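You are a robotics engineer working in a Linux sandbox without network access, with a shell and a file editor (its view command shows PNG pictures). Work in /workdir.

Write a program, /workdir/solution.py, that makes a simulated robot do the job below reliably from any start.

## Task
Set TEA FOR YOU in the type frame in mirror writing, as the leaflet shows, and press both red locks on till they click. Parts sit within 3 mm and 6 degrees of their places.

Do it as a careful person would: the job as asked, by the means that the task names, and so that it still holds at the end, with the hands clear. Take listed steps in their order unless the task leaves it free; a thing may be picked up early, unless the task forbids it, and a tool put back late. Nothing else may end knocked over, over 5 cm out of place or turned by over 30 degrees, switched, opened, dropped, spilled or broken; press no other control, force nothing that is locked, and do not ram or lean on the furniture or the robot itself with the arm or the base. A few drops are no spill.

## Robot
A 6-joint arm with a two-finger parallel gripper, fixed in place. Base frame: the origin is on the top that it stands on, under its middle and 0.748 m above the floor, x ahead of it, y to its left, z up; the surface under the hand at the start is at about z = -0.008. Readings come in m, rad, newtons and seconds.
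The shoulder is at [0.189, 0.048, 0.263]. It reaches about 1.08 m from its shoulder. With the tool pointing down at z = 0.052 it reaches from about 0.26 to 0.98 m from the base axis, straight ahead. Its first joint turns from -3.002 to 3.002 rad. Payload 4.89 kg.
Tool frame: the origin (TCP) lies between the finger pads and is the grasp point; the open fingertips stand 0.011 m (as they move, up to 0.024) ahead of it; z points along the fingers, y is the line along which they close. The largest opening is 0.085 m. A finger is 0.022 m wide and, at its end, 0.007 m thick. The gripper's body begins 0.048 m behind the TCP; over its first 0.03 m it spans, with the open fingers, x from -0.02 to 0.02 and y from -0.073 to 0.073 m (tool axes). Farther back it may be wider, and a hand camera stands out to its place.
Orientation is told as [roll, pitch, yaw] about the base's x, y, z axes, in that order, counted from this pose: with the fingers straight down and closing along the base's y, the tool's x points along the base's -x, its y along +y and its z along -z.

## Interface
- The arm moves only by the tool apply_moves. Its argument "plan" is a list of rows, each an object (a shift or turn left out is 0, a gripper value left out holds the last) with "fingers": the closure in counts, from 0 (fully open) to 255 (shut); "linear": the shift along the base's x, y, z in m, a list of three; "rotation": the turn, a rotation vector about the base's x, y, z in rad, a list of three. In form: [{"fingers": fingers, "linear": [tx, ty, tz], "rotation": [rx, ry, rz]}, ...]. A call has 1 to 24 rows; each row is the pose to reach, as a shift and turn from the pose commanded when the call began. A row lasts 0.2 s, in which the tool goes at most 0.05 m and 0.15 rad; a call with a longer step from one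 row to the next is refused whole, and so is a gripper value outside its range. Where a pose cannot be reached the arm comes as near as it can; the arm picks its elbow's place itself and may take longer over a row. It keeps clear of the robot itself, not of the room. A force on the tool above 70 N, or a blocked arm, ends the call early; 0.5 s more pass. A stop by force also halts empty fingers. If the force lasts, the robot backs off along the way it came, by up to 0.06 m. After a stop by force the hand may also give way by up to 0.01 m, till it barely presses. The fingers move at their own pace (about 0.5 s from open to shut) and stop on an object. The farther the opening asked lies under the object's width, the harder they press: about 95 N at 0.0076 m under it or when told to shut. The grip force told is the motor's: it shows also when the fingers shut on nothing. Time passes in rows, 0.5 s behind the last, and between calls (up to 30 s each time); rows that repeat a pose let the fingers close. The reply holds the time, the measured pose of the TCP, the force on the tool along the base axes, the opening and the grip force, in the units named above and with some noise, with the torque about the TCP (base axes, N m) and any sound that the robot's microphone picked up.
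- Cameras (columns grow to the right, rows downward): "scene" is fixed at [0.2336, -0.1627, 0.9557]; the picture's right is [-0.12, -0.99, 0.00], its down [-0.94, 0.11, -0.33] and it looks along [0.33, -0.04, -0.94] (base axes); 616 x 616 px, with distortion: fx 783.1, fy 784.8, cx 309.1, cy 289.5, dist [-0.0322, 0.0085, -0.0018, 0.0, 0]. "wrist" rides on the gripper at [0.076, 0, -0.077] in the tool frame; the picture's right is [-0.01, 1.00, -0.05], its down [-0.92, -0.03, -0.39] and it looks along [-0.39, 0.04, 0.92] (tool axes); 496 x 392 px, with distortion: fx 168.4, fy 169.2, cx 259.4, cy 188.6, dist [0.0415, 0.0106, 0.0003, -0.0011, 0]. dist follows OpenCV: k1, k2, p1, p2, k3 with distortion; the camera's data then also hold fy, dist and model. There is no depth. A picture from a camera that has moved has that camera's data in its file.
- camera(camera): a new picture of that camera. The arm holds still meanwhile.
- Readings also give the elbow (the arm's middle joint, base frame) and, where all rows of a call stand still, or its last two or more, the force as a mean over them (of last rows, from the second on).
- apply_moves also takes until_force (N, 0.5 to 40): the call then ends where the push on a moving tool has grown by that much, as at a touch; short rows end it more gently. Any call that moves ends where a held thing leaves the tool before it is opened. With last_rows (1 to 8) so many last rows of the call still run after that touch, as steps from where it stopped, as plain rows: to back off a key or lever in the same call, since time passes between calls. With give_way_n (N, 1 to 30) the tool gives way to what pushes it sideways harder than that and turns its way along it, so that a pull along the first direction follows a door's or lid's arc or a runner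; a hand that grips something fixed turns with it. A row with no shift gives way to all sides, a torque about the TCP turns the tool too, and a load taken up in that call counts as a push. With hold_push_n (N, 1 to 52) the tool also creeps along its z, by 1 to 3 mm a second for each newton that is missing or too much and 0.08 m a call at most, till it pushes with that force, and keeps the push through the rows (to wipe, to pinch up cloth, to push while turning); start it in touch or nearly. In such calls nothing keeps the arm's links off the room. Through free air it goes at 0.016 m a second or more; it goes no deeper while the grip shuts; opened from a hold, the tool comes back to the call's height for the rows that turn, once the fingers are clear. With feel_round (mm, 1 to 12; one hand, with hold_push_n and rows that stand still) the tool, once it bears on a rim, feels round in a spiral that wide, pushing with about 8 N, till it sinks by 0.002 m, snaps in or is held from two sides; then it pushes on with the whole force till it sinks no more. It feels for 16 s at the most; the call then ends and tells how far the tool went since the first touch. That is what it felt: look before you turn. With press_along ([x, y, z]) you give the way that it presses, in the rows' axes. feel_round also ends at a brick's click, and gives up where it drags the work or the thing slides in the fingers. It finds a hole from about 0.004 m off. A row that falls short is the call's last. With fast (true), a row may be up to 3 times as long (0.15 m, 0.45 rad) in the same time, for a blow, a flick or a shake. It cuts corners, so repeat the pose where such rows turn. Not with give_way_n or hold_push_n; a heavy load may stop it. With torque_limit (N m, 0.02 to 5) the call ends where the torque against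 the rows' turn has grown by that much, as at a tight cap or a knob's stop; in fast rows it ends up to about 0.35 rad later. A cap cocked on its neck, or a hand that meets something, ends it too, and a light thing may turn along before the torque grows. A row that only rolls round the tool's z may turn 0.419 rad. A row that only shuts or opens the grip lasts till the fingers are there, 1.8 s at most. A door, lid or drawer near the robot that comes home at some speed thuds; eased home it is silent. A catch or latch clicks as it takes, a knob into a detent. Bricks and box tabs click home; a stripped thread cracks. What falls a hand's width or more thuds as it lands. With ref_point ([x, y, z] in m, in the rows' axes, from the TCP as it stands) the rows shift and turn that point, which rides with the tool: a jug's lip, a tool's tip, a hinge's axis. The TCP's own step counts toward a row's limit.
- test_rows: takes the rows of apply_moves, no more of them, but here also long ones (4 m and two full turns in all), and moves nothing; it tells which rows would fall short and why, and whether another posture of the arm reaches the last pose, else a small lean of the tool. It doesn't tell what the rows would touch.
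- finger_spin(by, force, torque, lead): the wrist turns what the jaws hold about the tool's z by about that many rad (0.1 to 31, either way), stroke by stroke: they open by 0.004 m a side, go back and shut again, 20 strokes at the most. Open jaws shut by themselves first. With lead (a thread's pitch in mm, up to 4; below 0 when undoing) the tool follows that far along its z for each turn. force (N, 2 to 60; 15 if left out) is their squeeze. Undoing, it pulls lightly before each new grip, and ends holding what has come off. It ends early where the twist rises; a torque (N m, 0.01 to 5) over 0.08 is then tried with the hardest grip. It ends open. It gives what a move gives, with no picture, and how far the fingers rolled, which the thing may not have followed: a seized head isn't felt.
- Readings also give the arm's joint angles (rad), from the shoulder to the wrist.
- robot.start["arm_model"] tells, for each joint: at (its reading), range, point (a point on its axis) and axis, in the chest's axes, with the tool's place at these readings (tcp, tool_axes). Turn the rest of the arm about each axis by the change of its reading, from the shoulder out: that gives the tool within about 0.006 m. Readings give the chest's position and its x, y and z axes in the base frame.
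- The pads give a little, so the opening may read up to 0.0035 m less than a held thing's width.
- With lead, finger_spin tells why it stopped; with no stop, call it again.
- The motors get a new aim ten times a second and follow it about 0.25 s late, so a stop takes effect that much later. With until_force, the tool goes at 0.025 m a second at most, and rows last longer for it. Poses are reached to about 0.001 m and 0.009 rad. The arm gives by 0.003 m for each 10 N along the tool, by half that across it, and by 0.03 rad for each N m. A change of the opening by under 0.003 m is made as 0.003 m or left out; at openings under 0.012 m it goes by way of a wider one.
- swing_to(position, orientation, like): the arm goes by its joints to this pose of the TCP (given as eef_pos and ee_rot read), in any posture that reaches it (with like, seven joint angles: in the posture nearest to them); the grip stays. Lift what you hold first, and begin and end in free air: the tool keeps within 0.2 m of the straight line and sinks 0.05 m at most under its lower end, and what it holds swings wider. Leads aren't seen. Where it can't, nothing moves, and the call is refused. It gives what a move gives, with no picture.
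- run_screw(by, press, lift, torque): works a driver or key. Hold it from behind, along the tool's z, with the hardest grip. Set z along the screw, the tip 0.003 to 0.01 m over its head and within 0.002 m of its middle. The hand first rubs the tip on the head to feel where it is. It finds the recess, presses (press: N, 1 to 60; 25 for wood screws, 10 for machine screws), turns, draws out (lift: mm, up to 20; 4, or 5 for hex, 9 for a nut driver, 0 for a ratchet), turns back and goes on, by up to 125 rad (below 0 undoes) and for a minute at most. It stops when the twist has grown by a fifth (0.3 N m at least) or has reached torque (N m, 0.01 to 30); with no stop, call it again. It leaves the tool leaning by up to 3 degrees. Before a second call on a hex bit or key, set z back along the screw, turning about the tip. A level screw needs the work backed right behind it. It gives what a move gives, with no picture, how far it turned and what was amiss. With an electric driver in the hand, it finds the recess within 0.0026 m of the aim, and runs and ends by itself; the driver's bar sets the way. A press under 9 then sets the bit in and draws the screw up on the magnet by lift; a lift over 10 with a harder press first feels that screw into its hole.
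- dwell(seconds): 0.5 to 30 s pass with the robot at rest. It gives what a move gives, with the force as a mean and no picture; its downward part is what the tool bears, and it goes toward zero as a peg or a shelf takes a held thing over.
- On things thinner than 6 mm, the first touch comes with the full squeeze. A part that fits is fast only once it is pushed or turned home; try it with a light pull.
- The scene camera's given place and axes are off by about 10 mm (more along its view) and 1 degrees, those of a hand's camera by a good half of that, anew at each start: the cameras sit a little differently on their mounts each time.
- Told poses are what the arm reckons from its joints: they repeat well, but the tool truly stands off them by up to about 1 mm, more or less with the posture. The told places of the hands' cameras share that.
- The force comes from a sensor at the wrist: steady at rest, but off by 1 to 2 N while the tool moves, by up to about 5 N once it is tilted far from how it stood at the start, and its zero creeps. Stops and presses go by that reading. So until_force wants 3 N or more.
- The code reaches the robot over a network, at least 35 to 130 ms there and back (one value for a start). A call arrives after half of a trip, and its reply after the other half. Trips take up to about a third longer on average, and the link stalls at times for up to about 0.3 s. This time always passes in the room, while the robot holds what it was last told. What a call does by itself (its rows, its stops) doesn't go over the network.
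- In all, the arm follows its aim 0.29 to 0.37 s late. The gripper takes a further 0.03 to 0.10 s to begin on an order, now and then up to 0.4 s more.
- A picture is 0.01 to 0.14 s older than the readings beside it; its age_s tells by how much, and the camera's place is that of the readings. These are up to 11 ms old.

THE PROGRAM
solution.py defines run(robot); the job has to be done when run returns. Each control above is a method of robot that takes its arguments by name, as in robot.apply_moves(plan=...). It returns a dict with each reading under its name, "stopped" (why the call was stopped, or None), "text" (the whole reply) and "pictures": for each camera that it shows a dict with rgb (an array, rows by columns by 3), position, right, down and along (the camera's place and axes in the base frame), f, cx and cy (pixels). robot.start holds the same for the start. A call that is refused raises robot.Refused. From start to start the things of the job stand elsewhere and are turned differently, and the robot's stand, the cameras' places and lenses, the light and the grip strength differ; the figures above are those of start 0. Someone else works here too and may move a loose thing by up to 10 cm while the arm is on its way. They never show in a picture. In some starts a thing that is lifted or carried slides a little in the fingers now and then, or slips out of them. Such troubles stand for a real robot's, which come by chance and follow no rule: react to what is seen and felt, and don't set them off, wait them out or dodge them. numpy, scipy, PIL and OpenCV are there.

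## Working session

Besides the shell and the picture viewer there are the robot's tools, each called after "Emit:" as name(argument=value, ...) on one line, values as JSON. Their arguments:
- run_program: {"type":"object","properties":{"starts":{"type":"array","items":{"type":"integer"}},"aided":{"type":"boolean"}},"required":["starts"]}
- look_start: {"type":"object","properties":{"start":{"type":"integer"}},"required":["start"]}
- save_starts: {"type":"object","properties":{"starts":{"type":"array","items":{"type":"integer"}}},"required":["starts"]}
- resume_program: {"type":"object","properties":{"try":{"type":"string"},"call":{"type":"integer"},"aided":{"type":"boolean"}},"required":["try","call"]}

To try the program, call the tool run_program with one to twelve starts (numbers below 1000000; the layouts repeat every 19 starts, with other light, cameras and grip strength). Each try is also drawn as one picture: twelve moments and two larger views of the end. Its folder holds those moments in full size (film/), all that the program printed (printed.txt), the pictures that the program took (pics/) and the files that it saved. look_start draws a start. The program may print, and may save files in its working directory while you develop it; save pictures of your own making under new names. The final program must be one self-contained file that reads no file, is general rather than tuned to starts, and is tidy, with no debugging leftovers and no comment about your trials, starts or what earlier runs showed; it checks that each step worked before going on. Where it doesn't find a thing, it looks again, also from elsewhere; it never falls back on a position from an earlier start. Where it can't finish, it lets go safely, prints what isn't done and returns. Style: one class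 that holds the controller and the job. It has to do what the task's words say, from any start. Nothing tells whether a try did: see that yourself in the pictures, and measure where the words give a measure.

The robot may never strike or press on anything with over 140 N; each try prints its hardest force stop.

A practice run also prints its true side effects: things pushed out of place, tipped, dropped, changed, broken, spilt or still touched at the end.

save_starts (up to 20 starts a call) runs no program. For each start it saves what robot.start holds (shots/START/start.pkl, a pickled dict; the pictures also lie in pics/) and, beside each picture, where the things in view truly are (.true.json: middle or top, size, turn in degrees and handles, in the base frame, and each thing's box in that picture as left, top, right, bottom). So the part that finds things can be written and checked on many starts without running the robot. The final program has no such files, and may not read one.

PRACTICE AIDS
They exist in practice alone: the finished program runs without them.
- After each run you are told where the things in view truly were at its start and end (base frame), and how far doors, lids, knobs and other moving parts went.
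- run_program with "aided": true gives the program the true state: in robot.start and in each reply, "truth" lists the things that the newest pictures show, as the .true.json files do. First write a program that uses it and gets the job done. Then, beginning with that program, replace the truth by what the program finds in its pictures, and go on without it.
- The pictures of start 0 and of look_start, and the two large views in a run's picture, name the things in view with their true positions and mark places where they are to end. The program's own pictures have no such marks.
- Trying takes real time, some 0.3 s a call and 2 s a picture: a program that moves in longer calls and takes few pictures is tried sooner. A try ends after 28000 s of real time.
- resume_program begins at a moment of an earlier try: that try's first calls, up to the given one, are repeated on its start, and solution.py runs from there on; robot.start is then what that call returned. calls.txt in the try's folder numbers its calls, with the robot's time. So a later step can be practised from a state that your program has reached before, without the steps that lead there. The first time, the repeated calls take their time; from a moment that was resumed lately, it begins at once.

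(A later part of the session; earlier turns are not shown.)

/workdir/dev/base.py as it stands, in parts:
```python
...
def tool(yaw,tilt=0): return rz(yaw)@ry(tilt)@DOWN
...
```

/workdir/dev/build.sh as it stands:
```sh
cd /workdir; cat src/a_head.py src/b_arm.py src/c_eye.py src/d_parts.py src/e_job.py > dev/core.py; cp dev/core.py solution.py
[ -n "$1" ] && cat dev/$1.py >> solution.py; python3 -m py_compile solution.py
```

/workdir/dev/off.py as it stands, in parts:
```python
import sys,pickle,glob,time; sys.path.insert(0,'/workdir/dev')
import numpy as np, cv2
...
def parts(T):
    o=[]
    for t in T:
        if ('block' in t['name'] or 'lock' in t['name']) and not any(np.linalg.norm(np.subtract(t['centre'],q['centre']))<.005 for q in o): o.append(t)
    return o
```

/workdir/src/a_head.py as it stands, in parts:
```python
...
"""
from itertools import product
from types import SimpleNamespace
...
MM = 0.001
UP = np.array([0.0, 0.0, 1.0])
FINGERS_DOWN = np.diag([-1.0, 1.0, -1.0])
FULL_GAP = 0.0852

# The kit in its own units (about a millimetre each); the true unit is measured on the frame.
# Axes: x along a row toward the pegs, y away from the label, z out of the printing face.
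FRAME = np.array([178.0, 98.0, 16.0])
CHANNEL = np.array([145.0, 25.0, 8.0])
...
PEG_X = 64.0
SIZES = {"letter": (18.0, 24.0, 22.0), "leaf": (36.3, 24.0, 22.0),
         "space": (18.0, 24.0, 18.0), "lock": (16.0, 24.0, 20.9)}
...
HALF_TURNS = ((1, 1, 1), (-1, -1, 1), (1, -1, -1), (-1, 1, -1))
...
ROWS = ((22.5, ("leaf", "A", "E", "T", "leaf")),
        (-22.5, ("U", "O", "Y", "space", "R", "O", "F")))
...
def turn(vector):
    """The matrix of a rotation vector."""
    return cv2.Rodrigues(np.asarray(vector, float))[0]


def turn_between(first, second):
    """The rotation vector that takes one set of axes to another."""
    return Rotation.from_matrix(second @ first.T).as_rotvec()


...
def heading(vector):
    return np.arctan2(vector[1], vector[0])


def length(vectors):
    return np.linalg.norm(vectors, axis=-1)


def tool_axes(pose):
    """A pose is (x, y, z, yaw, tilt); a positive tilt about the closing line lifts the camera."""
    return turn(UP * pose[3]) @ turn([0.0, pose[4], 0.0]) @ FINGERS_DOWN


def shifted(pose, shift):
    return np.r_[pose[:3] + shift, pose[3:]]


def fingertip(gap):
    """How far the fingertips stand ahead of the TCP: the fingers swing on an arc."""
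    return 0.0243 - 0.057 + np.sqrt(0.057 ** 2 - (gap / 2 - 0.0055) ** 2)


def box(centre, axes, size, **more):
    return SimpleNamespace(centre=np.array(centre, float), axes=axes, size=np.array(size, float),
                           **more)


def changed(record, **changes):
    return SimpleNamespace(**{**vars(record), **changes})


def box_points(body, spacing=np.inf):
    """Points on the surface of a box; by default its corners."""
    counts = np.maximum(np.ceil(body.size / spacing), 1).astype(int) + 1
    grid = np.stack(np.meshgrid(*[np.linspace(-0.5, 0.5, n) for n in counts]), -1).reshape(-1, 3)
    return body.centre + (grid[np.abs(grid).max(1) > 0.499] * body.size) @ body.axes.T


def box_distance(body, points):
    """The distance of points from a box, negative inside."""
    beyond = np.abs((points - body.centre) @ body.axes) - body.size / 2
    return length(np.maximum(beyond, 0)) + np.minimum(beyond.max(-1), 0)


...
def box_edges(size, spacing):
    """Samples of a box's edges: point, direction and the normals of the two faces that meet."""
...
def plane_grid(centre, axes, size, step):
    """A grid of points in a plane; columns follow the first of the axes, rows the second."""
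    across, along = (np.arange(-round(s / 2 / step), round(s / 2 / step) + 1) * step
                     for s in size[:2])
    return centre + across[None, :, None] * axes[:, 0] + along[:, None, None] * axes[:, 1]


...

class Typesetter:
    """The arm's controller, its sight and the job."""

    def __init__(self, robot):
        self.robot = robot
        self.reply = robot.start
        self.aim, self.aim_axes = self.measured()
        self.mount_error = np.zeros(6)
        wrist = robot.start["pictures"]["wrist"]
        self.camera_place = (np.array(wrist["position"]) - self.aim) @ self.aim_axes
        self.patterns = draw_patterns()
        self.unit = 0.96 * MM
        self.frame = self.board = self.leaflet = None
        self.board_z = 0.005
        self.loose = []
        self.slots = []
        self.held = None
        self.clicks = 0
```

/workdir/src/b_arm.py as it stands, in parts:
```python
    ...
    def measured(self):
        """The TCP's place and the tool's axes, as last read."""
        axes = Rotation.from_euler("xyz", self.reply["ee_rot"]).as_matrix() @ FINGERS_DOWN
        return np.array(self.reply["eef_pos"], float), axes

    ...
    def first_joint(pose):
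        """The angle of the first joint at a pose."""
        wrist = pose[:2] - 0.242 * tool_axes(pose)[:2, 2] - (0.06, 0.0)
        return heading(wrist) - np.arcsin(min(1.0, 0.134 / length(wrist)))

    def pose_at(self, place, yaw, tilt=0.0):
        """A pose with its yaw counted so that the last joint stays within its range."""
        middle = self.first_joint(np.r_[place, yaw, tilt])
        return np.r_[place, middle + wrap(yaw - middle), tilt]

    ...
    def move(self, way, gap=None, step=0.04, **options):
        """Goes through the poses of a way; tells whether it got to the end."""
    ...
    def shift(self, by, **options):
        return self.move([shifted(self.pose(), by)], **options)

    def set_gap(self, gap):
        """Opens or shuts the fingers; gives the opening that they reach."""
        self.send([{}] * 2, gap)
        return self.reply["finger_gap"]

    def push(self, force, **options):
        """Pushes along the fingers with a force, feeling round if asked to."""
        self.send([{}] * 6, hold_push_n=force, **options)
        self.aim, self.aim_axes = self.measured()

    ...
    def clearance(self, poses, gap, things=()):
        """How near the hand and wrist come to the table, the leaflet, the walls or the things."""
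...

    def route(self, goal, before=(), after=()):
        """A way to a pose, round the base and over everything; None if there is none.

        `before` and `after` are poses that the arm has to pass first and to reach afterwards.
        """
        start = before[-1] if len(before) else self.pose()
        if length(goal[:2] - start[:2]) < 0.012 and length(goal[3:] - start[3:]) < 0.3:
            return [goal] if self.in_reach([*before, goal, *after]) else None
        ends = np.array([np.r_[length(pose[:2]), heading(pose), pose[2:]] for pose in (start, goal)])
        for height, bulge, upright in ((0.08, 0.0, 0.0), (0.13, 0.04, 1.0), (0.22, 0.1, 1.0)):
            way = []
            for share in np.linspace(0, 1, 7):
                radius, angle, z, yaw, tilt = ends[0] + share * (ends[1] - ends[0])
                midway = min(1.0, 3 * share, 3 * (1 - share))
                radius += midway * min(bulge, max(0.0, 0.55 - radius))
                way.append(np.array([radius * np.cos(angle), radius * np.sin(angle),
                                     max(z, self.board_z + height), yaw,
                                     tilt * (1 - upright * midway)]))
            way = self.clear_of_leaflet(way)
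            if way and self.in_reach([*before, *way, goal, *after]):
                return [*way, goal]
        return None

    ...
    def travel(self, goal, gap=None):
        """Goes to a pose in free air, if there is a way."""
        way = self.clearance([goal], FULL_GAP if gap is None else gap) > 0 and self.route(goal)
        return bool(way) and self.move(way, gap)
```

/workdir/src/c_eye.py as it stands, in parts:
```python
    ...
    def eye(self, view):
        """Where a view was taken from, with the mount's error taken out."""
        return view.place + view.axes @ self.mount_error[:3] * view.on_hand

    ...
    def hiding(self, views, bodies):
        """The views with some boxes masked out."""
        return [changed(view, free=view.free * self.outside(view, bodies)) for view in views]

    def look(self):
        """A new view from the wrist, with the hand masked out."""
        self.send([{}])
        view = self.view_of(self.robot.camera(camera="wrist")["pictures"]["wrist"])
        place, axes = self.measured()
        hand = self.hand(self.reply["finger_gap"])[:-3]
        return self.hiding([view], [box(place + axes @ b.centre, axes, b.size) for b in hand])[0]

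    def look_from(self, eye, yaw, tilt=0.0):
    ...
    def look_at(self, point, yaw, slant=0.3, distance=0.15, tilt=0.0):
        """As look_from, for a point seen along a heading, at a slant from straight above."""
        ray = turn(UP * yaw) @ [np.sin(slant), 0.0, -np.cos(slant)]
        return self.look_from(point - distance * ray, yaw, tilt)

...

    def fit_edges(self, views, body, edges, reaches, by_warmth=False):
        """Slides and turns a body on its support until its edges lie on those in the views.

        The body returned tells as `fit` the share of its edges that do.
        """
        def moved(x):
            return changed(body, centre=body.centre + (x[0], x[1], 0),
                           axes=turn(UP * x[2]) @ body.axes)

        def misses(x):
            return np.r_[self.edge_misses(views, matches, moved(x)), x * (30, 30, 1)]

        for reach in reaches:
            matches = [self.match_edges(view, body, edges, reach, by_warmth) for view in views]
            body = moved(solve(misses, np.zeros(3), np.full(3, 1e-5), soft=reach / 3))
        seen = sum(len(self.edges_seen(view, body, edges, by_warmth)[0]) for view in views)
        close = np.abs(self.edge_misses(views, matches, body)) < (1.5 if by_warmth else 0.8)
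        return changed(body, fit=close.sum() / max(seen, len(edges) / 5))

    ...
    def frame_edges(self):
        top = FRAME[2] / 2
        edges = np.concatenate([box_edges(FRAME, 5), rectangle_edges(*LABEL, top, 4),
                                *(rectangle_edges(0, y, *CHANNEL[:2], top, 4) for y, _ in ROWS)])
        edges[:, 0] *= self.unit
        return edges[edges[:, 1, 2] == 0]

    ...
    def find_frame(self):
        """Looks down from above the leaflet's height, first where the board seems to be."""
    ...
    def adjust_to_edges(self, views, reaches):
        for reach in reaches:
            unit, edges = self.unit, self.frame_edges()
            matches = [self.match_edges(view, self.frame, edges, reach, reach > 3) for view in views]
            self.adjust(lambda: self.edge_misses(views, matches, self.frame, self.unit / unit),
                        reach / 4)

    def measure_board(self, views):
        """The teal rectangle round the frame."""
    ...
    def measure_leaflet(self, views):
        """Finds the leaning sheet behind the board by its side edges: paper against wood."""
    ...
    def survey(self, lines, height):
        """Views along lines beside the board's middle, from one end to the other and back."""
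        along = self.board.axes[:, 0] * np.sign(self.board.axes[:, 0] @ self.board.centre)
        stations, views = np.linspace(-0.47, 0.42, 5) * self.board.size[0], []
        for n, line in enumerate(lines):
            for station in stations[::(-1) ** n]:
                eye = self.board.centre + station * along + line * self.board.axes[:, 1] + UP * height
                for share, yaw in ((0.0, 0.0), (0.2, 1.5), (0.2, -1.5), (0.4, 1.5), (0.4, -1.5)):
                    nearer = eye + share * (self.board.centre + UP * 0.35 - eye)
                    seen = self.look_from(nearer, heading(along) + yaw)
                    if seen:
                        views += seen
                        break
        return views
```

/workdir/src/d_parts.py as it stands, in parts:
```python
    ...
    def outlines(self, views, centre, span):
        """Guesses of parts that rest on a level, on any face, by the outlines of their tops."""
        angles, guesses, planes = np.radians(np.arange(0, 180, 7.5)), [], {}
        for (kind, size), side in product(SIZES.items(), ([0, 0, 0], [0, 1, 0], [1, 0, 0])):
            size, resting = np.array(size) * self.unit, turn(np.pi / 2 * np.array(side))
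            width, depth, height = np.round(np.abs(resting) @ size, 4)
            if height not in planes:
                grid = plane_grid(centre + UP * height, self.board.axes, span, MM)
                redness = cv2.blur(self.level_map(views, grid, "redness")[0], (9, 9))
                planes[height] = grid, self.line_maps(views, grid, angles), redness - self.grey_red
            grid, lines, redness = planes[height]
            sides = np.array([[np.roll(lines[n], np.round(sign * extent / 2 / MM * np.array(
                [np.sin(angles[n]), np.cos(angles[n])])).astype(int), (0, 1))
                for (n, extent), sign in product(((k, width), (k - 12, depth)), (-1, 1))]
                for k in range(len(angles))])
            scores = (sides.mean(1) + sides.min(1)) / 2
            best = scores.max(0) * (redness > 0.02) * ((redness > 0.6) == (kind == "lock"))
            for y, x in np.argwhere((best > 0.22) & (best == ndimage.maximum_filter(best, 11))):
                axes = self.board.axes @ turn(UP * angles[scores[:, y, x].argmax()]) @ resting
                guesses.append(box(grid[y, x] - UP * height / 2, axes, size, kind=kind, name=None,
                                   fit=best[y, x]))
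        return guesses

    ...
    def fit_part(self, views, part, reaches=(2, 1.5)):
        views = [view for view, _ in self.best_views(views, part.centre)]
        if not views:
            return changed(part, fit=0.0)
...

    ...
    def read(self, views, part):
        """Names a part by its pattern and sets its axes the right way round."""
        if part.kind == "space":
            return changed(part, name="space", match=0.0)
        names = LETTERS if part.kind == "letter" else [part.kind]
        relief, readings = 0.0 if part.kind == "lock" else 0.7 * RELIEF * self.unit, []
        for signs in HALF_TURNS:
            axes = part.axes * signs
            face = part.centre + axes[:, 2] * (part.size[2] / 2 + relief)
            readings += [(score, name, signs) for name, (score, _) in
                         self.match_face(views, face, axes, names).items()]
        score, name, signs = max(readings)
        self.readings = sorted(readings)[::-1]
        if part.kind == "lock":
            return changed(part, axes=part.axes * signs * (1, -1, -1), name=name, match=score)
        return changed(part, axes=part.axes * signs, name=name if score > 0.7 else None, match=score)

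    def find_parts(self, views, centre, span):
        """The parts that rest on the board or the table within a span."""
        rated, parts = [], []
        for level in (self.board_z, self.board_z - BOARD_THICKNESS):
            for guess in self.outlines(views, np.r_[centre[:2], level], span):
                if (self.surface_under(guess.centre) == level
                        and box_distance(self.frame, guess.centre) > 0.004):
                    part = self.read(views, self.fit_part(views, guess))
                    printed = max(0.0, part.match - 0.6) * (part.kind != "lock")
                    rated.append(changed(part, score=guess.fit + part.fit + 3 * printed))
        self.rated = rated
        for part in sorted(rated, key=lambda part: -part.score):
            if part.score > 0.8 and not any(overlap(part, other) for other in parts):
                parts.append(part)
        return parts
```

```bash
cd /workdir && python3 - <<'E'
import re
def sub(path,pairs):
    s=open(path).read()
    for a,b in pairs:
        assert a in s,(path,a)
        s=s.replace(a,b)
    open(path,'w').write(s)
open('dev/sub.py','w').write('''def sub(path,*pairs):
    path='/workdir/src/'+{'a':'a_head','b':'b_arm','c':'c_eye','d':'d_parts','e':'e_job'}[path]+'.py' if len(path)==1 else path
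    s=open(path).read()
    for a,b in zip(pairs[::2],pairs[1::2]):
        assert a in s,(path,a)
        s=s.replace(a,b)
    open(path,'w').write(s)
def between(path,a,b,new):
    path='/workdir/src/'+{'a':'a_head','b':'b_arm','c':'c_eye','d':'d_parts','e':'e_job'}[path]+'.py'
    s=open(path).read(); i=s.index(a); k=s.index(b,i+1) if b else len(s)
    open(path,'w').write(s[:i]+new+s[k:])
''')
sub('src/a_head.py',[
('''FULL_GAP = 0.0852
''','''FULL_GAP = 0.0852
FINGER_WIDTH = 0.022
TILTS = (0.0, 0.3, -0.3, 0.6, -0.5, 0.87, -0.7)
BASE_PLATE = ((0.03, -0.045, 0.078), np.eye(3), (0.255, 0.35, 0.036))
'''),
('from itertools import product','from itertools import islice, product'),
('''def box_points(''','''def in_tool(body, place, axes):
    """A body as it stands in the axes of the tool."""
    return changed(body, centre=(body.centre - place) @ axes, axes=axes.T @ body.axes)


def in_base(body, place, axes):
    return changed(body, centre=place + axes @ body.centre, axes=axes @ body.axes)


def extent(body):
    """A box's extents along the axes that it is told in."""
    return np.abs(body.axes) @ body.size


def box_points('''),
])
sub('src/b_arm.py',[
('''    def route(self, goal, before=(), after=()):
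        """A way to a pose, round the base and over everything; None if there is none.

        `before` and `after` are poses that the arm has to pass first and to reach afterwards.
        """
        start = before[-1] if len(before) else self.pose()
''','''    def route(self, goal, after=()):
        """A way to a pose, round the base and over everything; None if there is none.

        `after` are poses that the arm has to reach from there.
        """
        start = self.pose()
'''),
('[*before, goal, *after]','[goal, *after]'),('[*before, *way, goal, *after]','[*way, goal, *after]'),
])
sub('src/c_eye.py',[
('''        place, axes = self.measured()
        hand = self.hand(self.reply["finger_gap"])[:-3]
        return self.hiding([view], [box(place + axes @ b.centre, axes, b.size) for b in hand])[0]
''','''        hand = [in_base(body, *self.measured()) for body in self.hand(self.reply["finger_gap"])]
        return self.hiding([view], [*hand[:-3], box(*BASE_PLATE)])[0]
'''),
('with the hand masked out','with the robot masked out'),
('''    def fit_edges(self, views, body, edges, reaches, by_warmth=False):
        """Slides and turns a body on its support until its edges lie on those in the views.
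''','''    def fit_edges(self, views, body, edges, reaches, by_warmth=False, plane=np.eye(3)):
        """Slides and turns a body in a plane until its edges lie on those in the views.
'''),
('''            return changed(body, centre=body.centre + (x[0], x[1], 0),
                           axes=turn(UP * x[2]) @ body.axes)''','''            return changed(body, centre=body.centre + plane[:, :2] @ x[:2],
                           axes=turn(plane[:, 2] * x[2]) @ body.axes)'''),
('np.linspace(-0.47, 0.42, 5)','np.linspace(-0.47, 0.35, 5)'),
])
sub('src/d_parts.py',[
("        self.readings = sorted(readings)[::-1]\n",""),("        self.rated = rated\n",""),
("part.score > 0.8","part.score > 1.0"),
("(n, extent), sign","(n, apart), sign"),("sign * extent / 2","sign * apart / 2"),
])
E
cat > src/e_job.py <<'E'
    # ------------------------------------------------------------------ taking stock

    def place_of(self, slot):
        """The box that a slot's part fills when it is set."""
        size = np.array(SIZES[slot.kind]) * self.unit
        centre = np.array([slot.x * self.unit, slot.y * self.unit, size[2] / 2])
        return box(self.frame.centre + self.frame.axes @ centre, self.frame.axes, size,
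                   kind=slot.kind, name=slot.name)

    def set_parts(self):
        return [self.place_of(slot) for slot in self.slots if slot.done]

    def obstacles(self, apart_from=None):
        return [self.frame, *self.set_parts(), *(p for p in self.loose if p is not apart_from)]

    def follow_frame(self, views):
        """Measures the frame again, which may have slid; tells whether it was seen."""
        edges = self.frame_edges()
        for first_reaches in ((), (12, 6)):
            clear = self.hiding(views, self.set_parts())
            frame = self.fit_edges(clear, self.frame, edges, first_reaches or (4,), True)
            frame = self.fit_edges(clear, frame, edges, (2.5, 1.5, 1.5))
            if frame.fit > 0.55:
                self.frame = frame
                return True
        return False

    def take_stock(self, views=(), lines=(0.06, -0.16)):
        """Surveys the board and the table round it and lists the loose parts."""
        fresh = self.survey(lines, 0.21)
        if views:
            fresh += views
            self.adjust_to_edges(fresh, (2.5, 2, 1.5, 1.5))
            self.measure_board(fresh)
            self.measure_leaflet(fresh)
        else:
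            self.follow_frame(fresh)
        self.views = fresh
        middle = self.board.centre - 0.06 * self.board.axes[:, 1]
        self.loose = self.find_parts(self.hiding(fresh, self.set_parts()), middle,
                                     self.board.size[:2] + (0.26, 0.2))

    def replace(self, part, *new):
        self.loose = [other for other in self.loose if other is not part] + list(new)

    def inspect(self, part):
        """Looks at the faces of a part that may bear its pattern and reads it anew."""
        views, found = [], part
        for slant, distance, tilt, aside in ((0.8, 0.15, -0.3, 0.0), (0.65, 0.16, 0.0, 0.5),
                                             (0.65, 0.16, 0.0, -0.5), (0.6, 0.23, 0.0, 0.0)):
            for end in (-1, 1):
                views += self.look_at(part.centre, heading(end * part.axes[:, 2]) + aside,
                                      slant, distance, tilt)
            found = self.read(views, self.fit_part(views, part, (3, 2, 1.5)))
            if self.known(found):
                break
        self.replace(part, found)
        return found

    @staticmethod
    def known(part):
        return part.kind == "space" or part.match > (0.6 if part.kind == "lock" else 0.8)

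    def choose(self, slot):
        """A loose part for a slot; parts that could not be read yet are looked at closely."""
        def rank(part):
            return not self.known(part), -round(part.axes[2, 2]), length(part.centre - self.aim)

        for part in sorted((part for part in self.loose if part.kind == slot.kind), key=rank):
            part = part if self.known(part) else self.inspect(part)
            if part.name == slot.name:
                return part
        return None

    # ------------------------------------------------------------------ planning

    def pose_for(self, grip, body):
        """The pose in which a part, given in the tool's axes, coincides with a body."""
        axes = body.axes @ grip.axes.T
        return self.pose_at(body.centre - axes @ grip.centre, heading(axes[:, 1]) - np.pi / 2,
                            np.arcsin(axes[2, 0]))

    @staticmethod
    def backed_off(pose, distance=0.042):
        return shifted(pose, -distance * tool_axes(pose)[:, 2])

    def opening_for(self, grip, part, things):
        """An opening with which the hand gets to this grip on a part; None if it does not."""
        pose = self.pose_for(grip, part)
        way = [self.backed_off(pose, distance) for distance in (0.0, 0.02, 0.042)]
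        for gap in extent(grip)[1] + np.array([0.016, 0.008]):
            if self.clearance(way, gap, things) > 0.0015:
                return gap if self.route(way[-1], [pose]) else None
        return None

    def setting_grip(self, part, slot, things):
        """The part, a grip and an opening with which it goes straight into its slot, or None."""
        if part.axes[2, 2] < 0.98:
            return None
        place, options = self.place_of(slot), []
        aside = max(0.0, (FINGER_WIDTH - place.size[0]) / 2 + 0.0015)
        tips = place.centre + aside * place.axes[:, 0]
        tips[2] = self.board_z + self.frame.size[2] + 0.0028
        either_way = slot.name in ("O", "leaf", "space", "lock")
        for signs, yaw in product(HALF_TURNS[:1 + either_way], (0.0, np.pi)):
            pose = self.pose_at(tips + UP * fingertip(place.size[1]), heading(place.axes[:, 0]) + yaw)
            grip = in_tool(place, pose[:3], tool_axes(pose))
            turned = changed(part, axes=part.axes * signs)
            twist = max(abs(p[3] - self.first_joint(p)) for p in (pose, self.pose_for(grip, turned)))
            options.append((twist, turned, grip, pose))
        for _, turned, grip, pose in sorted(options, key=lambda option: option[0]):
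            gap = self.opening_for(grip, turned, things)
            if gap and self.route(self.backed_off(pose), [pose]):
                return turned, grip, gap
        return None

    def moving_grips(self, part, things, gain=-0.1):
        """Yields grips, with their openings, to set a part down more upright or just elsewhere.

        Each grip tells as `tilt` the hand's tilt in which the part is then to be set down.
        """
        options, faces = [], np.vstack([part.axes.T, -part.axes.T])
        for up, across, tilt in product(faces, faces, TILTS):
            uprightness = round(up @ part.axes[:, 2])
            if abs(across[2]) + abs(up @ across) > 0.25 or uprightness - part.axes[2, 2] < gain:
                continue
            axes = tool_axes([0, 0, 0, heading(across) - np.pi / 2, tilt])
            needed = np.arctan2(up @ axes[:, 0], -up @ axes[:, 2])
            last_tilt = np.clip(needed, min(TILTS), max(TILTS))
            if abs(needed - last_tilt) < 0.28:
                heights = extent(part)[2], np.abs(up @ part.axes) @ part.size
                back = max(max(height / 2 - 0.014,
                               (FINGER_WIDTH / 2 * abs(np.sin(t)) + 0.002 - height / 2) / np.cos(t))
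                           for t, height in zip((tilt, last_tilt), heights))
                back += fingertip(np.abs(across @ part.axes) @ part.size)
                grip = in_tool(changed(part, tilt=needed), part.centre - back * axes[:, 2], axes)
                effort = abs(tilt - 0.1) + abs(last_tilt) + 5 * abs(needed - last_tilt)
                options.append((-uprightness, effort, grip))
        for *_, grip in sorted(options, key=lambda option: option[:2]):
            gap = self.opening_for(grip, part, things)
            if gap:
                yield grip, gap

    def free_spots(self, near, things):
        """Open spots on the board, the handiest first."""
        spots = plane_grid(self.board.centre, self.board.axes, self.board.size - 0.07, 0.01)
        spots = spots.reshape(-1, 3)
        room = np.min([box_distance(thing, spots) for thing in things], 0)
        costs = (length(spots - near) + length(spots - self.frame.centre) / 2
                 + 12 * np.maximum(0.07 - room, 0) + 4 * np.maximum(0.45 - length(spots), 0)
                 + 3 * np.maximum(0.13 - box_distance(self.leaflet, spots), 0))
        chosen = []
        for spot in spots[room > 0.035][np.argsort(costs[room > 0.035])]:
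            if all(length(spot - other) > 0.06 for other in chosen):
                chosen.append(spot)
        return chosen

    def free_places(self, grip, near, things):
        """Yields poses in which a held part can be set down in the open, and how it then stands."""
        tilt = np.clip(grip.tilt, min(TILTS), max(TILTS))
        for spot, twist in product(self.free_spots(near, things)[:6],
                                   (0.0, 0.8, -0.8, 1.6, -1.6, 2.4, -2.4)):
            yaw = heading(spot) + twist
            resting = in_base(grip, spot, tool_axes([0, 0, 0, yaw, grip.tilt]))
            resting.centre = spot + UP * extent(resting)[2] / 2
            touching = in_base(grip, spot, tool_axes([0, 0, 0, yaw, tilt]))
            touching.centre = spot + UP * extent(touching)[2] / 2
            if self.opening_for(grip, touching, things):
                yield self.pose_for(grip, touching), resting

    def plan_move(self, part, slot, things):
        """A grip, its opening and a place from which the part gets a step nearer to its slot."""
        for grip, gap in islice(self.moving_grips(part, things), 6):
            for pose, resting in islice(self.free_places(grip, part.centre, things), 10):
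                if (self.setting_grip(resting, slot, things)
                        or next(self.moving_grips(resting, things, gain=0.5), None)):
                    return grip, gap, (pose, resting)
        return None

    # ------------------------------------------------------------------ handling

    def confirm(self, views, part):
        """A part measured again from close by; None if it is not there as expected."""
        found = self.fit_part(views, part, (5, 3, 2, 1.5))
        if found.fit < 0.45:
            return None
        if part.kind in ("letter", "leaf") and part.axes[2, 2] > 0.98:
            read = self.read(views, found)
            if read.name != part.name:
                return None
        return found

    def holding(self):
        if self.held and abs(self.reply["finger_gap"] - extent(self.held)[1]) > 0.004:
            self.held = None
        return self.held is not None

    def pick(self, part, grip, gap):
        """Looks at a part from close by and lifts it; tells whether it is in the hand."""
        if not self.travel(self.backed_off(self.pose_for(grip, part)), gap):
            return False
        part = self.confirm([self.look()], part)
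        if part is None:
            return False
        pose = self.pose_for(grip, part)
        self.move([self.backed_off(pose, 0.025)])
        if self.move([pose], step=0.004, until_force=6):
            self.set_gap(extent(grip)[1] - 0.007)
            self.held = changed(grip, centre=in_tool(part, *self.measured()).centre * (1, 0, 1))
            if not self.holding():
                self.set_gap(gap)
        self.move([shifted(self.pose(), UP * 0.003), self.backed_off(pose)])
        return self.holding()

    def let_go(self, spare):
        self.set_gap(self.reply["finger_gap"] + spare)
        self.held = None
        self.move([self.backed_off(self.pose())])

    def put_down(self, pose, resting):
        """Sets the held part down by touch; tells whether it is there."""
        if not self.travel(shifted(pose, UP * 0.03)):
            return False
        if not self.move([shifted(pose, UP * 0.003)], step=0.004, until_force=5):
            if not self.holding() or self.aim[2] > pose[2] + 0.011:
                self.shift(UP * 0.02)
                return False
        else:
            self.move([shifted(pose, -UP * 0.003)], step=MM, until_force=4)
        self.let_go(0.016)
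        self.loose.append(resting)
        return True

    def lower_into(self, pose, force):
        """Lowers the held part to a pose, feeling for the way in; tells whether it got there."""
        self.move([shifted(pose, -UP * 0.002)], step=MM, until_force=4)
        for width in (2, 3):
            if self.aim[2] > pose[2] + 0.002 and self.holding():
                self.push(force, feel_round=width)
        return self.aim[2] < pose[2] + 0.002 and self.holding()

    def insert(self, slot):
        """Sets the held part in its slot: in beside its neighbour, then along to its place."""
        if not self.travel(self.backed_off(self.pose_for(self.held, self.place_of(slot)), 0.03)):
            return False
        view = self.look()
        place, axes = self.measured()
        held = in_base(self.held, place, axes)
        self.seen = self.fit_edges([view], held, box_edges(held.size, 0.002), (5, 3, 2, 1.5),
                              plane=axes[:, [2, 0, 1]])
        if not self.holding() or not self.follow_frame(self.hiding([view], [held, self.seen])):
            return False
        pose, along = self.pose_for(self.held, self.place_of(slot)), self.frame.axes[:, 0]
        entry = shifted(pose, 0.003 * along)
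        above_rim = UP * (CHANNEL[2] * self.unit + 0.002)
        self.move([shifted(entry, UP * 0.026)])
        if not self.move([shifted(entry, above_rim)], step=0.003, until_force=4):
            return False
        if slot.kind == "lock":
            clicks = self.clicks
            self.move([shifted(pose, above_rim)], step=MM)
            if not self.lower_into(pose, 50):
                return False
            slot.clicked = self.clicks > clicks
        else:
            if not self.lower_into(entry, 8):
                return False
            self.shift(along * ((pose[:3] - self.measured()[0]) @ along) + UP * 0.0005, step=MM)
        self.let_go(0.007)
        slot.done = True
        return True

    def advance(self, slot):
        """One step toward filling a slot; tells whether it went as planned."""
        part = self.choose(slot)
        if part is None:
            return False
        things = self.obstacles(apart_from=part)
        setting = self.setting_grip(part, slot, things)
        if setting:
            if not self.pick(*setting):
                return False
            self.replace(part)
            return self.insert(slot)
        moving = self.plan_move(part, slot, things)
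        if not moving or not self.pick(part, *moving[:2]):
            return False
        self.replace(part)
        return self.put_down(*moving[2])

    def lay_aside(self):
        """Frees the hand: what it holds is set down in the open."""
        if self.holding():
            self.shift(UP * 0.03)
            grip = changed(self.held, tilt=getattr(self.held, "tilt", 0.0), match=1.0)
            for place in islice(self.free_places(grip, self.aim, self.obstacles()), 0, 30, 7):
                if self.put_down(*place) or not self.holding():
                    break

    def run(self):
        self.find_frame()
        self.measure_board(self.overviews)
        self.measure_leaflet(self.overviews)
        self.take_stock(self.overviews)
        for slot in self.slots:
            for _ in range(5):
                if not slot.done and not self.advance(slot):
                    self.lay_aside()
                    self.take_stock()
            if not slot.done:
                raise RuntimeError(f"{slot.name} could not be set")
        self.shift(UP * 0.08)


def run(robot):
    Typesetter(robot).run()
E
python3 - <<'E'
import sys; sys.path.insert(0,'/workdir/dev')
from sub import *
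sub('a','''class Typesetter:''','''def list_slots():
    """The places in the frame in the leaflet's order: the two rows, then the locks."""
    places = []
    for y, names in ROWS:
        left = -CHANNEL[0] / 2 + 0.8
        for name in names:
            kind = name if name in SIZES else "letter"
            places.append((name, kind, left + SIZES[kind][0] / 2, y))
            left += SIZES[kind][0]
    places += [("lock", "lock", PEG_X, y) for y, _ in ROWS]
    return [SimpleNamespace(name=name, kind=kind, x=x, y=y, done=False)
            for name, kind, x, y in places]


class Typesetter:''','self.slots = []','self.slots = list_slots()')
E
cat > dev/harness1.py <<'E'


import pickle, time, traceback, functools
np.set_printoptions(suppress=True,linewidth=200,precision=1)
FULL={'leaf':'leaf block','space':'space block','lock':'red lock'}
class Spy:
    def __init__(s,r): s.r=r; s.start=r.start; s.Refused=r.Refused; s.pics=[]; s.tests=0; s.calls=0; s.truth=r.start.get('truth') or []; s.t=0
    def apply_moves(s,**k):
        r=s.r.apply_moves(**k); s.calls+=1; s.t=r['time']
        if 'out of reach' in r['text'] or r.get('heard') or r['stopped'] and 'as much as was asked' not in r['stopped']:
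            print('      STOP',s.t,{a:b for a,b in k.items() if a!='plan'},r['text'].split('\n')[-1][:110],'| heard',r.get('heard'),'F',r['ft_force'],'gap',r['finger_gap'])
        return r
    def test_rows(s,**k): s.tests+=1; s.calls+=1; return s.r.test_rows(**k)
    def camera(s,**k):
        r=s.r.camera(**k); s.calls+=1; s.truth=r.get('truth') or []; p=dict(r['pictures'][k['camera']]); p['truth']=s.truth; s.pics.append(p); return r
def brief(x):
    if isinstance(x,SimpleNamespace):
        if hasattr(x,'done'): return f'<{x.name}>'
        if not hasattr(x,'centre'): return 'view'
        return f"[{getattr(x,'name',None) or getattr(x,'kind','')} {x.centre*1e3} yaw{np.degrees(heading(x.axes[:,1]))-90:.0f} up{np.round(x.axes[2],2).tolist()}"+''.join(f' {k[0]}{getattr(x,k):.2f}' for k in('fit','match','score') if hasattr(x,k))+']'
    if isinstance(x,np.ndarray): return str(np.r_[x[:3]*1e3,np.degrees(x[3:])])
    if isinstance(x,(tuple,list)): return '('+' '.join(map(brief,x))+')' if len(x)<5 else f'{len(x)} items'
    if isinstance(x,float): return f'{x:.3f}'
    return str(x)
class Dbg(Typesetter):
    depth=0
    def state(self): return {k:(dict(vars(v)) if isinstance(v,SimpleNamespace) else [dict(vars(q)) for q in v] if k in('loose','slots') else v) for k,v in vars(self).items() if k in('mount_error','unit','frame','board','leaflet','board_z','teal','grey','grey_red','held','loose','slots')}
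    def look(self):
        v=super().look(); p=self.robot.pics[-1]; p['free']=np.packbits(v.free>0); p['state']=self.state(); p['reply']={k:self.reply[k] for k in('eef_pos','ee_rot','finger_gap')}; return v
    def true(self,b):
        T=[t for t in self.robot.truth if 'lock' in t['name']]
        if not T: return ''
        t=min(T,key=lambda t:length(b.centre-t['centre']))
        return f"TRUE {t['name']} off(part axes) {(t['centre']-b.centre)@b.axes*1e3} dyaw {(t['yaw']-np.degrees(heading(b.axes[:,0]))+90)%180-90:.0f} tilt {t['tilt']}"
    def confirm(self,views,part):
        r=super().confirm(views,part); print('     confirm pic',len(self.robot.pics)-1,'->',r and f'fit {r.fit:.2f} moved {(r.centre-part.centre)*1e3}',self.true(r or part)); return r
    def follow_frame(self,views,*a,**k):
        f=self.frame; r=super().follow_frame(views,*a,**k); t=[t for t in self.robot.truth if 'frame' in t['name']]
        print('     frame pic',len(self.robot.pics)-1,r,f"fit {getattr(self.frame,'fit',0):.2f} moved",((self.frame.centre-f.centre)@f.axes*1e3)[:2],f'{np.degrees(turn_between(f.axes,self.frame.axes)[2]):.1f}','true off',t and ((t[0]['centre']-self.frame.centre)@f.axes*1e3)[:2])
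        if self.held and hasattr(self,'seen'):
            h=in_base(self.held,*self.measured()); print('     inhand',(self.seen.centre-h.centre)@h.axes*1e3,f'rot {np.degrees(turn_between(h.axes,self.seen.axes)@h.axes[:,1]):.1f} fit {self.seen.fit:.2f}',self.true(h))
        return r
    def take_stock(self,*a,**k):
        r=super().take_stock(*a,**k); print('  STOCK pic',len(self.robot.pics)-1,' '.join(f"{p.name or '?'+p.kind}{'' if p.axes[2,2]>.98 else '~'}:{p.score:.1f}" for p in self.loose)); return r
def traced(name):
    f=getattr(Dbg,name)
    def g(self,*a,**k):
        n=self.robot.tests; c=self.robot.calls
        if name=='advance': print(f'== t{self.robot.t} call {c} advance',brief(a[0]))
        r=f(self,*a,**k)
        if name in('setting_grip',): return r
        if name in('plan_move',): print('   plan_move tests',self.robot.tests-n,r and ('pick',brief(self.pose_for(r[0],a[0])),'put',brief(r[2][0])))
        elif name=='lower_into': print('     lower',r,(self.measured()[0]-a[0][:3])@self.frame.axes*1e3)
        elif name in('choose','inspect') or not r: print('  ',name,'->',brief(r))
        if name=='advance' and not r: self.fails.append(a[0].name)
        return r
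    setattr(Dbg,name,g)
for _n in('advance','choose','inspect','plan_move','pick','put_down','insert','lower_into','travel'):
    if hasattr(Dbg,_n): traced(_n)
def run(robot):
    spy=Spy(robot); j=Dbg(spy); j.fails=[]; t=time.process_time()
    import io,sys,contextlib
    buf=io.StringIO()
    with contextlib.redirect_stdout(buf):
        try: j.run()
        except Exception: traceback.print_exc(file=buf)
    open('trace.txt','w').write(buf.getvalue())
    pickle.dump(dict(start=dict(robot.start),pics=spy.pics,truth=[],state=j.state()),open('log.pkl','wb'))
    if 'Traceback' in buf.getvalue(): print(buf.getvalue()[-300:])
    print('cpu',round(time.process_time()-t),'pics',len(spy.pics),'tests',spy.tests,'done',sum(s.done for s in j.slots),'clicks',j.clicks,'fails',j.fails)
E
sh dev/build.sh harness1
```

```text
(no output)
```

Emit:
run_program(starts=[0], aided=true)

```text
start 0: the program ran to its end; ended at 648 s after 546 calls; force stops 0; side effects: none; picture: runs/014_start0/film.png
truly, at the start (base frame, m): leaf block middle [0.709, -0.203, 0.016], turned 23.0 degrees; letter a block middle [0.674, -0.332, 0.016], turned 80.0 degrees; letter e block middle [0.441, -0.243, 0.016], turned 24.0 degrees; letter t block middle [0.459, -0.005, 0.016], turned 63.0 degrees; leaf block middle [0.5, -0.043, 0.016], turned 139.0 degrees; letter u block middle [0.449, -0.066, 0.016], turned 152.0 degrees; letter o block middle [0.334, -0.131, 0.016], turned 148.0 degrees; letter y block middle [0.689, -0.366, 0.016], turned -166.0 degrees; space block middle [0.658, -0.455, 0.013], turned 73.0 degrees; letter r block middle [0.338, -0.233, 0.004], turned -17.0 degrees; letter o block middle [0.579, -0.335, 0.016], turned 180.0 degrees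; letter f block middle [0.74, -0.338, 0.016], turned 140.0 degrees; red lock middle [0.404, -0.015, 0.012], turned -38.0 degrees; red lock middle [0.528, 0.017, 0.012], turned 28.0 degrees; letter p block middle [0.592, -0.421, 0.016], turned -45.0 degrees; type frame middle [0.532, -0.208, 0.012], turned -53.0 degrees
truly, at the end (base frame, m): leaf block middle [0.572, -0.222, 0.023], turned -53.0 degrees; letter a block middle [0.534, -0.174, 0.023], turned -53.0 degrees; letter e block middle [0.545, -0.188, 0.023], turned -53.0 degrees; letter t block middle [0.556, -0.202, 0.023], turned -53.0 degrees; leaf block middle [0.518, -0.153, 0.023], turned 127.0 degrees; letter u block middle [0.478, -0.173, 0.023], turned -53.0 degrees; letter o block middle [0.489, -0.186, 0.023], turned -53.0 degrees; letter y block middle [0.499, -0.2, 0.023], turned -53.0 degrees; space block middle [0.51, -0.214, 0.021], turned 127.0 degrees; letter r block middle [0.52, -0.228, 0.023], turned -53.0 degrees; letter o block middle [0.531, -0.242, 0.023], turned 127.0 degrees; letter f block middle [0.542, -0.256, 0.023], turned -53.0 degrees; red lock middle [0.553, -0.27, 0.022], turned 127.0 degrees; red lock middle [0.588, -0.244, 0.023], turned 127.0 degrees; type frame middle [0.533, -0.207, 0.012], turned -53.0 degrees; teal project board middle [0.547, -0.196, -0.002], turned -53.0 degrees
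cpu 41 pics 63 tests 173 done 14 clicks 1 fails ['U']
```

```bash
cd /workdir; cut -c1-200 runs/014_start0/trace.txt
```

```text
   travel -> False
  STOCK pic 16 leaf:2.9 T:2.8 E:2.7 F:2.7 U:2.7 P:2.7 O:2.7 Y:2.6 A:2.6 O:2.6 L:2.6 leaf:2.5 R:2.4 lock~:1.8 lock~:1.7 space:1.7
== t71.0 call 73 advance <leaf>
   choose -> [leaf [499.7 -43.5  14.1] yaw-41 up[0.0, 0.0, 1.0] f0.90 m0.96 s2.88]
     confirm pic 17 -> fit 1.00 moved [0.  0.4 0. ] TRUE leaf block off(part axes) [0.2 0.3 1.9] dyaw 1 tilt 0
     frame pic 18 True fit 0.96 moved [0.2 0. ] -0.1 true off [-0.2 -0.3]
     inhand [ 1.8  0.  -1.4] rot 1.3 fit 1.00 TRUE leaf block off(part axes) [-0.3  0.1  1.2] dyaw 1 tilt 0
     lower True [ 0.8  0.2 -0.2]
== t115.5 call 93 advance <A>
   choose -> [A [ 674.  -332.4   14.1] yaw80 up[0.0, 0.0, 1.0] f0.86 m0.94 s2.63]
     confirm pic 19 -> fit 0.84 moved [ 0.3 -0.   0. ] TRUE letter a block off(part axes) [0.4 0.4 1.9] dyaw 0 tilt 0
     frame pic 20 True fit 0.73 moved [ 1.3 -0.1] -0.2 true off [-1.5 -0.2]
     inhand [ 3.1 -0.  -4. ] rot 2.6 fit 0.90 TRUE letter a block off(part axes) [-0.6  0.1  1.5] dyaw -0 tilt 0
     lower True [0.  0.1 0. ]
== t143.9 call 113 advance <E>
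   choose -> [E [ 440.7 -243.6   14.1] yaw24 up[0.0, 0.0, 1.0] f0.89 m0.94 s2.73]
     confirm pic 21 -> fit 0.98 moved [0.1 0.4 0. ] TRUE letter e block off(part axes) [0.2 0.1 1.9] dyaw -0 tilt 0
     frame pic 22 True fit 0.96 moved [-1.4  0.1] 0.2 true off [-0.1 -0.3]
     inhand [ 3.1 -0.  -4.4] rot 2.9 fit 0.88 TRUE letter e block off(part axes) [-0.2 -0.3  1.3] dyaw -0 tilt 0
     lower True [ 0.3  0.3 -0.2]
== t169.5 call 133 advance <T>
   choose -> [T [458.6  -5.1  14.1] yaw62 up[0.0, 0.0, 1.0] f0.87 m0.94 s2.76]
     confirm pic 23 -> fit 0.98 moved [0.2 0.1 0. ] TRUE letter t block off(part axes) [ 0.  -0.2  1.9] dyaw -0 tilt 0
     frame pic 24 True fit 0.96 moved [-0.2  0.1] 0.1 true off [ 0.1 -0.4]
     inhand [ 3.1 -0.  -4.1] rot 2.2 fit 0.89 TRUE letter t block off(part axes) [0.1 0.6 1.1] dyaw -0 tilt 0
     lower True [ 0.  -0.3  0. ]
== t197.9 call 153 advance <leaf>
   choose -> [leaf [ 709.2 -203.6   14.1] yaw-158 up[-0.0, -0.0, 1.0] f0.81 m0.95 s2.49]
     confirm pic 25 -> fit 1.00 moved [0.3 0.1 0. ] TRUE leaf block off(part axes) [-0.2  0.7  1.9] dyaw 0 tilt 0
     frame pic 26 True fit 0.96 moved [0.2 0.2] -0.0 true off [-0.1 -0.6]
     inhand [ 1.2 -0.  -1.6] rot 1.3 fit 1.00 TRUE leaf block off(part axes) [-0.5 -0.1  1.6] dyaw -0 tilt 0
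     lower True [ 0.2 -0.   0. ]
== t223.8 call 173 advance <U>
   choose -> [U [449.  -66.7  14.1] yaw-208 up[-0.0, -0.0, 1.0] f0.90 m0.93 s2.68]
   plan_move tests 4 ('pick', '[449.  -66.7  35.   61.7   0. ]', 'put', '[474.7 -50.7  35.   -6.1   0. ]')
     confirm pic 27 -> None TRUE letter u block off(part axes) [ 0.4 -0.7  1.9] dyaw 0 tilt 0
   pick -> False
   advance -> False
     frame pic 37 True fit 0.85 moved [-0.1 -0.4] 0.0 true off [-0.  -0.2]
  STOCK pic 37 F:2.8 Y:2.8 P:2.7 U:2.7 O:2.7 L:2.6 O:2.6 R:2.0 lock~:1.8 space:1.8 lock~:1.8
== t266.5 call 228 advance <U>
   choose -> [U [449.3 -66.6  14.1] yaw-208 up[-0.0, -0.0, 1.0] f0.90 m0.93 s2.68]
     confirm pic 38 -> fit 0.84 moved [-0.1 -0.1  0. ] TRUE letter u block off(part axes) [ 0.6 -0.5  1.9] dyaw 0 tilt 0
     frame pic 39 True fit 0.97 moved [-0.4 -0.1] -0.0 true off [ 0.3 -0. ]
     inhand [-2.8  0.  -3.5] rot -0.6 fit 0.94 TRUE letter u block off(part axes) [ 0.3 -0.9  1.1] dyaw -0 tilt 0
     lower True [ 0.1  0.  -0.1]
== t309.7 call 249 advance <O>
   choose -> [O [ 334.7 -131.7   14.1] yaw-32 up[0.0, 0.0, 1.0] f0.84 m0.95 s2.57]
     confirm pic 40 -> fit 0.94 moved [-0.4  0.2  0. ] TRUE letter o block off(part axes) [ 0.5 -0.3  1.9] dyaw -1 tilt 0
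     frame pic 41 True fit 0.96 moved [0. 0.] -0.0 true off [ 0.3 -0.1]
     inhand [-3.   0.  -3.2] rot -0.6 fit 0.94 TRUE letter o block off(part axes) [-0.2  0.3  1.2] dyaw -0 tilt 0
     lower True [-0.3 -0.2 -0.1]
== t343.0 call 281 advance <Y>
   choose -> [Y [ 688.9 -366.3   14.1] yaw-166 up[-0.0, -0.0, 1.0] f0.91 m0.92 s2.75]
     confirm pic 42 -> fit 1.00 moved [0.2 0.1 0. ] TRUE letter y block off(part axes) [-0.  -0.2  1.9] dyaw 1 tilt 0
     frame pic 43 True fit 0.90 moved [-0.3  0.1] 0.1 true off [ 0.6 -0.2]
     inhand [-3.5 -0.  -3.8] rot -1.0 fit 0.97 TRUE letter y block off(part axes) [-0.4 -0.4  1. ] dyaw 0 tilt 0
     lower True [ 0.  -0.1  0.2]
== t371.4 call 304 advance <space>
   choose -> [space [ 658.4 -455.5   12.2] yaw73 up[0.0, 0.0, 1.0] f0.95 m0.00 s1.79]
     confirm pic 44 -> fit 1.00 moved [0.1 0.2 0. ] TRUE space block off(part axes) [-0.2 -0.7  0.8] dyaw -1 tilt 0
     frame pic 45 True fit 0.90 moved [ 0.4 -0.2] 0.0 true off [ 0.2 -0. ]
     inhand [-3.6  0.  -4.8] rot 0.0 fit 0.97 TRUE space block off(part axes) [ 0.1 -0.4  1. ] dyaw 0 tilt 0
     lower True [0.4 0.5 0.1]
== t398.1 call 334 advance <R>
   choose -> [R [ 336.6 -232.3    2.5] yaw-22 up[0.0, 0.0, 1.0] f0.57 m0.90 s2.03]
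     confirm pic 46 -> fit 0.82 moved [ 1.8 -0.4  0. ] TRUE letter r block off(part axes) [-0.4 -0.4  1.5] dyaw -2 tilt 0
     frame pic 47 True fit 0.97 moved [0.5 0.2] -0.0 true off [-0.2 -0.2]
     inhand [ 2.8 -0.  -3.8] rot 1.9 fit 0.90 TRUE letter r block off(part axes) [-0.4  0.4  1.1] dyaw -0 tilt 0
     lower True [ 0.5  0.1 -0.1]
== t426.4 call 355 advance <O>
   choose -> [O [ 579.4 -335.4   14.1] yaw-1 up[0.0, 0.0, 1.0] f0.88 m0.94 s2.67]
     confirm pic 48 -> fit 1.00 moved [-0.2  0.1  0. ] TRUE letter o block off(part axes) [-0.2  0.3  1.9] dyaw -1 tilt 0
     frame pic 49 True fit 0.98 moved [0.  0.2] -0.0 true off [-0.2 -0.4]
     inhand [ 3.2 -0.  -3.8] rot 2.4 fit 0.84 TRUE letter o block off(part axes) [0.1 0.  1.4] dyaw -0 tilt 0
     lower True [-0.1  0.2  0.2]
== t453.1 call 375 advance <F>
   choose -> [F [ 740.1 -338.6   14.1] yaw-221 up[-0.0, -0.0, 1.0] f0.90 m0.93 s2.79]
   plan_move tests 4 ('pick', '[ 740.1 -338.6   35.    48.7    0. ]', 'put', '[ 706.  -339.7   35.   -25.7    0. ]')
     confirm pic 50 -> fit 0.88 moved [0.1 0.2 0. ] TRUE letter f block off(part axes) [ 0.5 -0.1  1.9] dyaw -0 tilt 0
== t477.2 call 400 advance <F>
   choose -> [F [ 706.  -339.7   14.2] yaw64 up[0.0, 0.0, 1.0] f0.90 m0.93 s2.79]
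     confirm pic 51 -> fit 0.92 moved [-0.3  0.3  0. ] TRUE letter f block off(part axes) [ 0.4 -0.   1.8] dyaw 2 tilt 0
     frame pic 52 True fit 0.98 moved [ 0.  -0.1] -0.0 true off [-0.2 -0.3]
     inhand [ 3.2  0.  -4.6] rot 2.4 fit 0.91 TRUE letter f block off(part axes) [-0.1 -0.4  1.2] dyaw -0 tilt 0
     lower True [-0.1  0.1 -0. ]
== t504.1 call 420 advance <lock>
   travel -> False
   inspect -> [lock [527.8  16.8  11.3] yaw30 up[-1.0, -0.0, 0.0] f0.98 m0.72 s1.85]
   choose -> [lock [527.8  16.8  11.3] yaw30 up[-1.0, -0.0, 0.0] f0.98 m0.72 s1.85]
   plan_move tests 3 ('pick', '[527.8  16.8  29.7 -60.5   0. ]', 'put', '[482.7 -44.7  29.6  -5.3   0. ]')
     confirm pic 54 -> fit 0.96 moved [-0.1 -0.1  0. ] TRUE red lock off(part axes) [-0.7  0.2  0.4] dyaw 0 tilt 90
== t529.8 call 441 advance <lock>
   choose -> [lock [482.7 -44.7  11.3] yaw85 up[-1.0, 0.0, 0.0] f0.98 m0.72 s1.85]
   plan_move tests 7 ('pick', '[484.7 -23.3  29.4  84.7  49.8]', 'put', '[468.9 -56.5  35.2  40.5 -40.1]')
     confirm pic 55 -> fit 0.90 moved [ 0.2 -0.8  0. ] TRUE red lock off(part axes) [-0.7 -0.   0.4] dyaw -70 tilt 90
== t553.6 call 462 advance <lock>
   choose -> [lock [482.7 -44.7  13.6] yaw41 up[-0.0, -0.0, 1.0] f0.98 m0.72 s1.85]
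     confirm pic 56 -> fit 1.00 moved [0.1 0.5 0. ] TRUE red lock off(part axes) [0.3 0.  0.4] dyaw 0 tilt 0
     frame pic 57 True fit 1.00 moved [-0.2 -0.1] 0.1 true off [-0.1 -0.3]
     inhand [ 2.3  0.  -3.8] rot 3.5 fit 0.91 TRUE red lock off(part axes) [-0.4  0.   0.4] dyaw -0 tilt 0
     lower True [0.1 0.3 1.2]
== t579.0 call 482 advance <lock>
   travel -> False
   travel -> False
   travel -> False
   travel -> False
   inspect -> [lock [403.3 -15.1  11.3] yaw-216 up[1.0, 0.0, 0.0] f0.91 m0.81 s1.76]
   choose -> [lock [403.3 -15.1  11.3] yaw-216 up[1.0, 0.0, 0.0] f0.91 m0.81 s1.76]
   plan_move tests 8 ('pick', '[420.6 -27.9  29.4 -36.3  49.8]', 'put', '[435.1 -44.9  35.2  41.7 -40.1]')
     confirm pic 60 -> fit 0.96 moved [0.  0.2 0. ] TRUE red lock off(part axes) [ 0.7 -0.3  0.6] dyaw -1 tilt 90
== t615.2 call 524 advance <lock>
   choose -> [lock [448.7 -32.8  13.6] yaw-138 up[0.0, -0.0, 1.0] f0.91 m0.81 s1.76]
     confirm pic 61 -> fit 1.00 moved [-0.1 -0.1  0. ] TRUE red lock off(part axes) [-0.4  0.3  0.4] dyaw -0 tilt 0
     frame pic 62 True fit 0.96 moved [0.5 0. ] -0.2 true off [-0.6 -0.3]
     inhand [ 1.8  0.  -2.7] rot 3.9 fit 1.00 TRUE red lock off(part axes) [-0.3  0.5  0.8] dyaw -0 tilt 0
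      STOP 643.9 {'hold_push_n': 50, 'feel_round': 2} stopped in row 6: it sank and bears again, or is held from two sides; the commanded pose is now the measured o | heard snap F [0.4, -0.5, 2.7] gap
     lower True [0.2 0.7 0.1]
```

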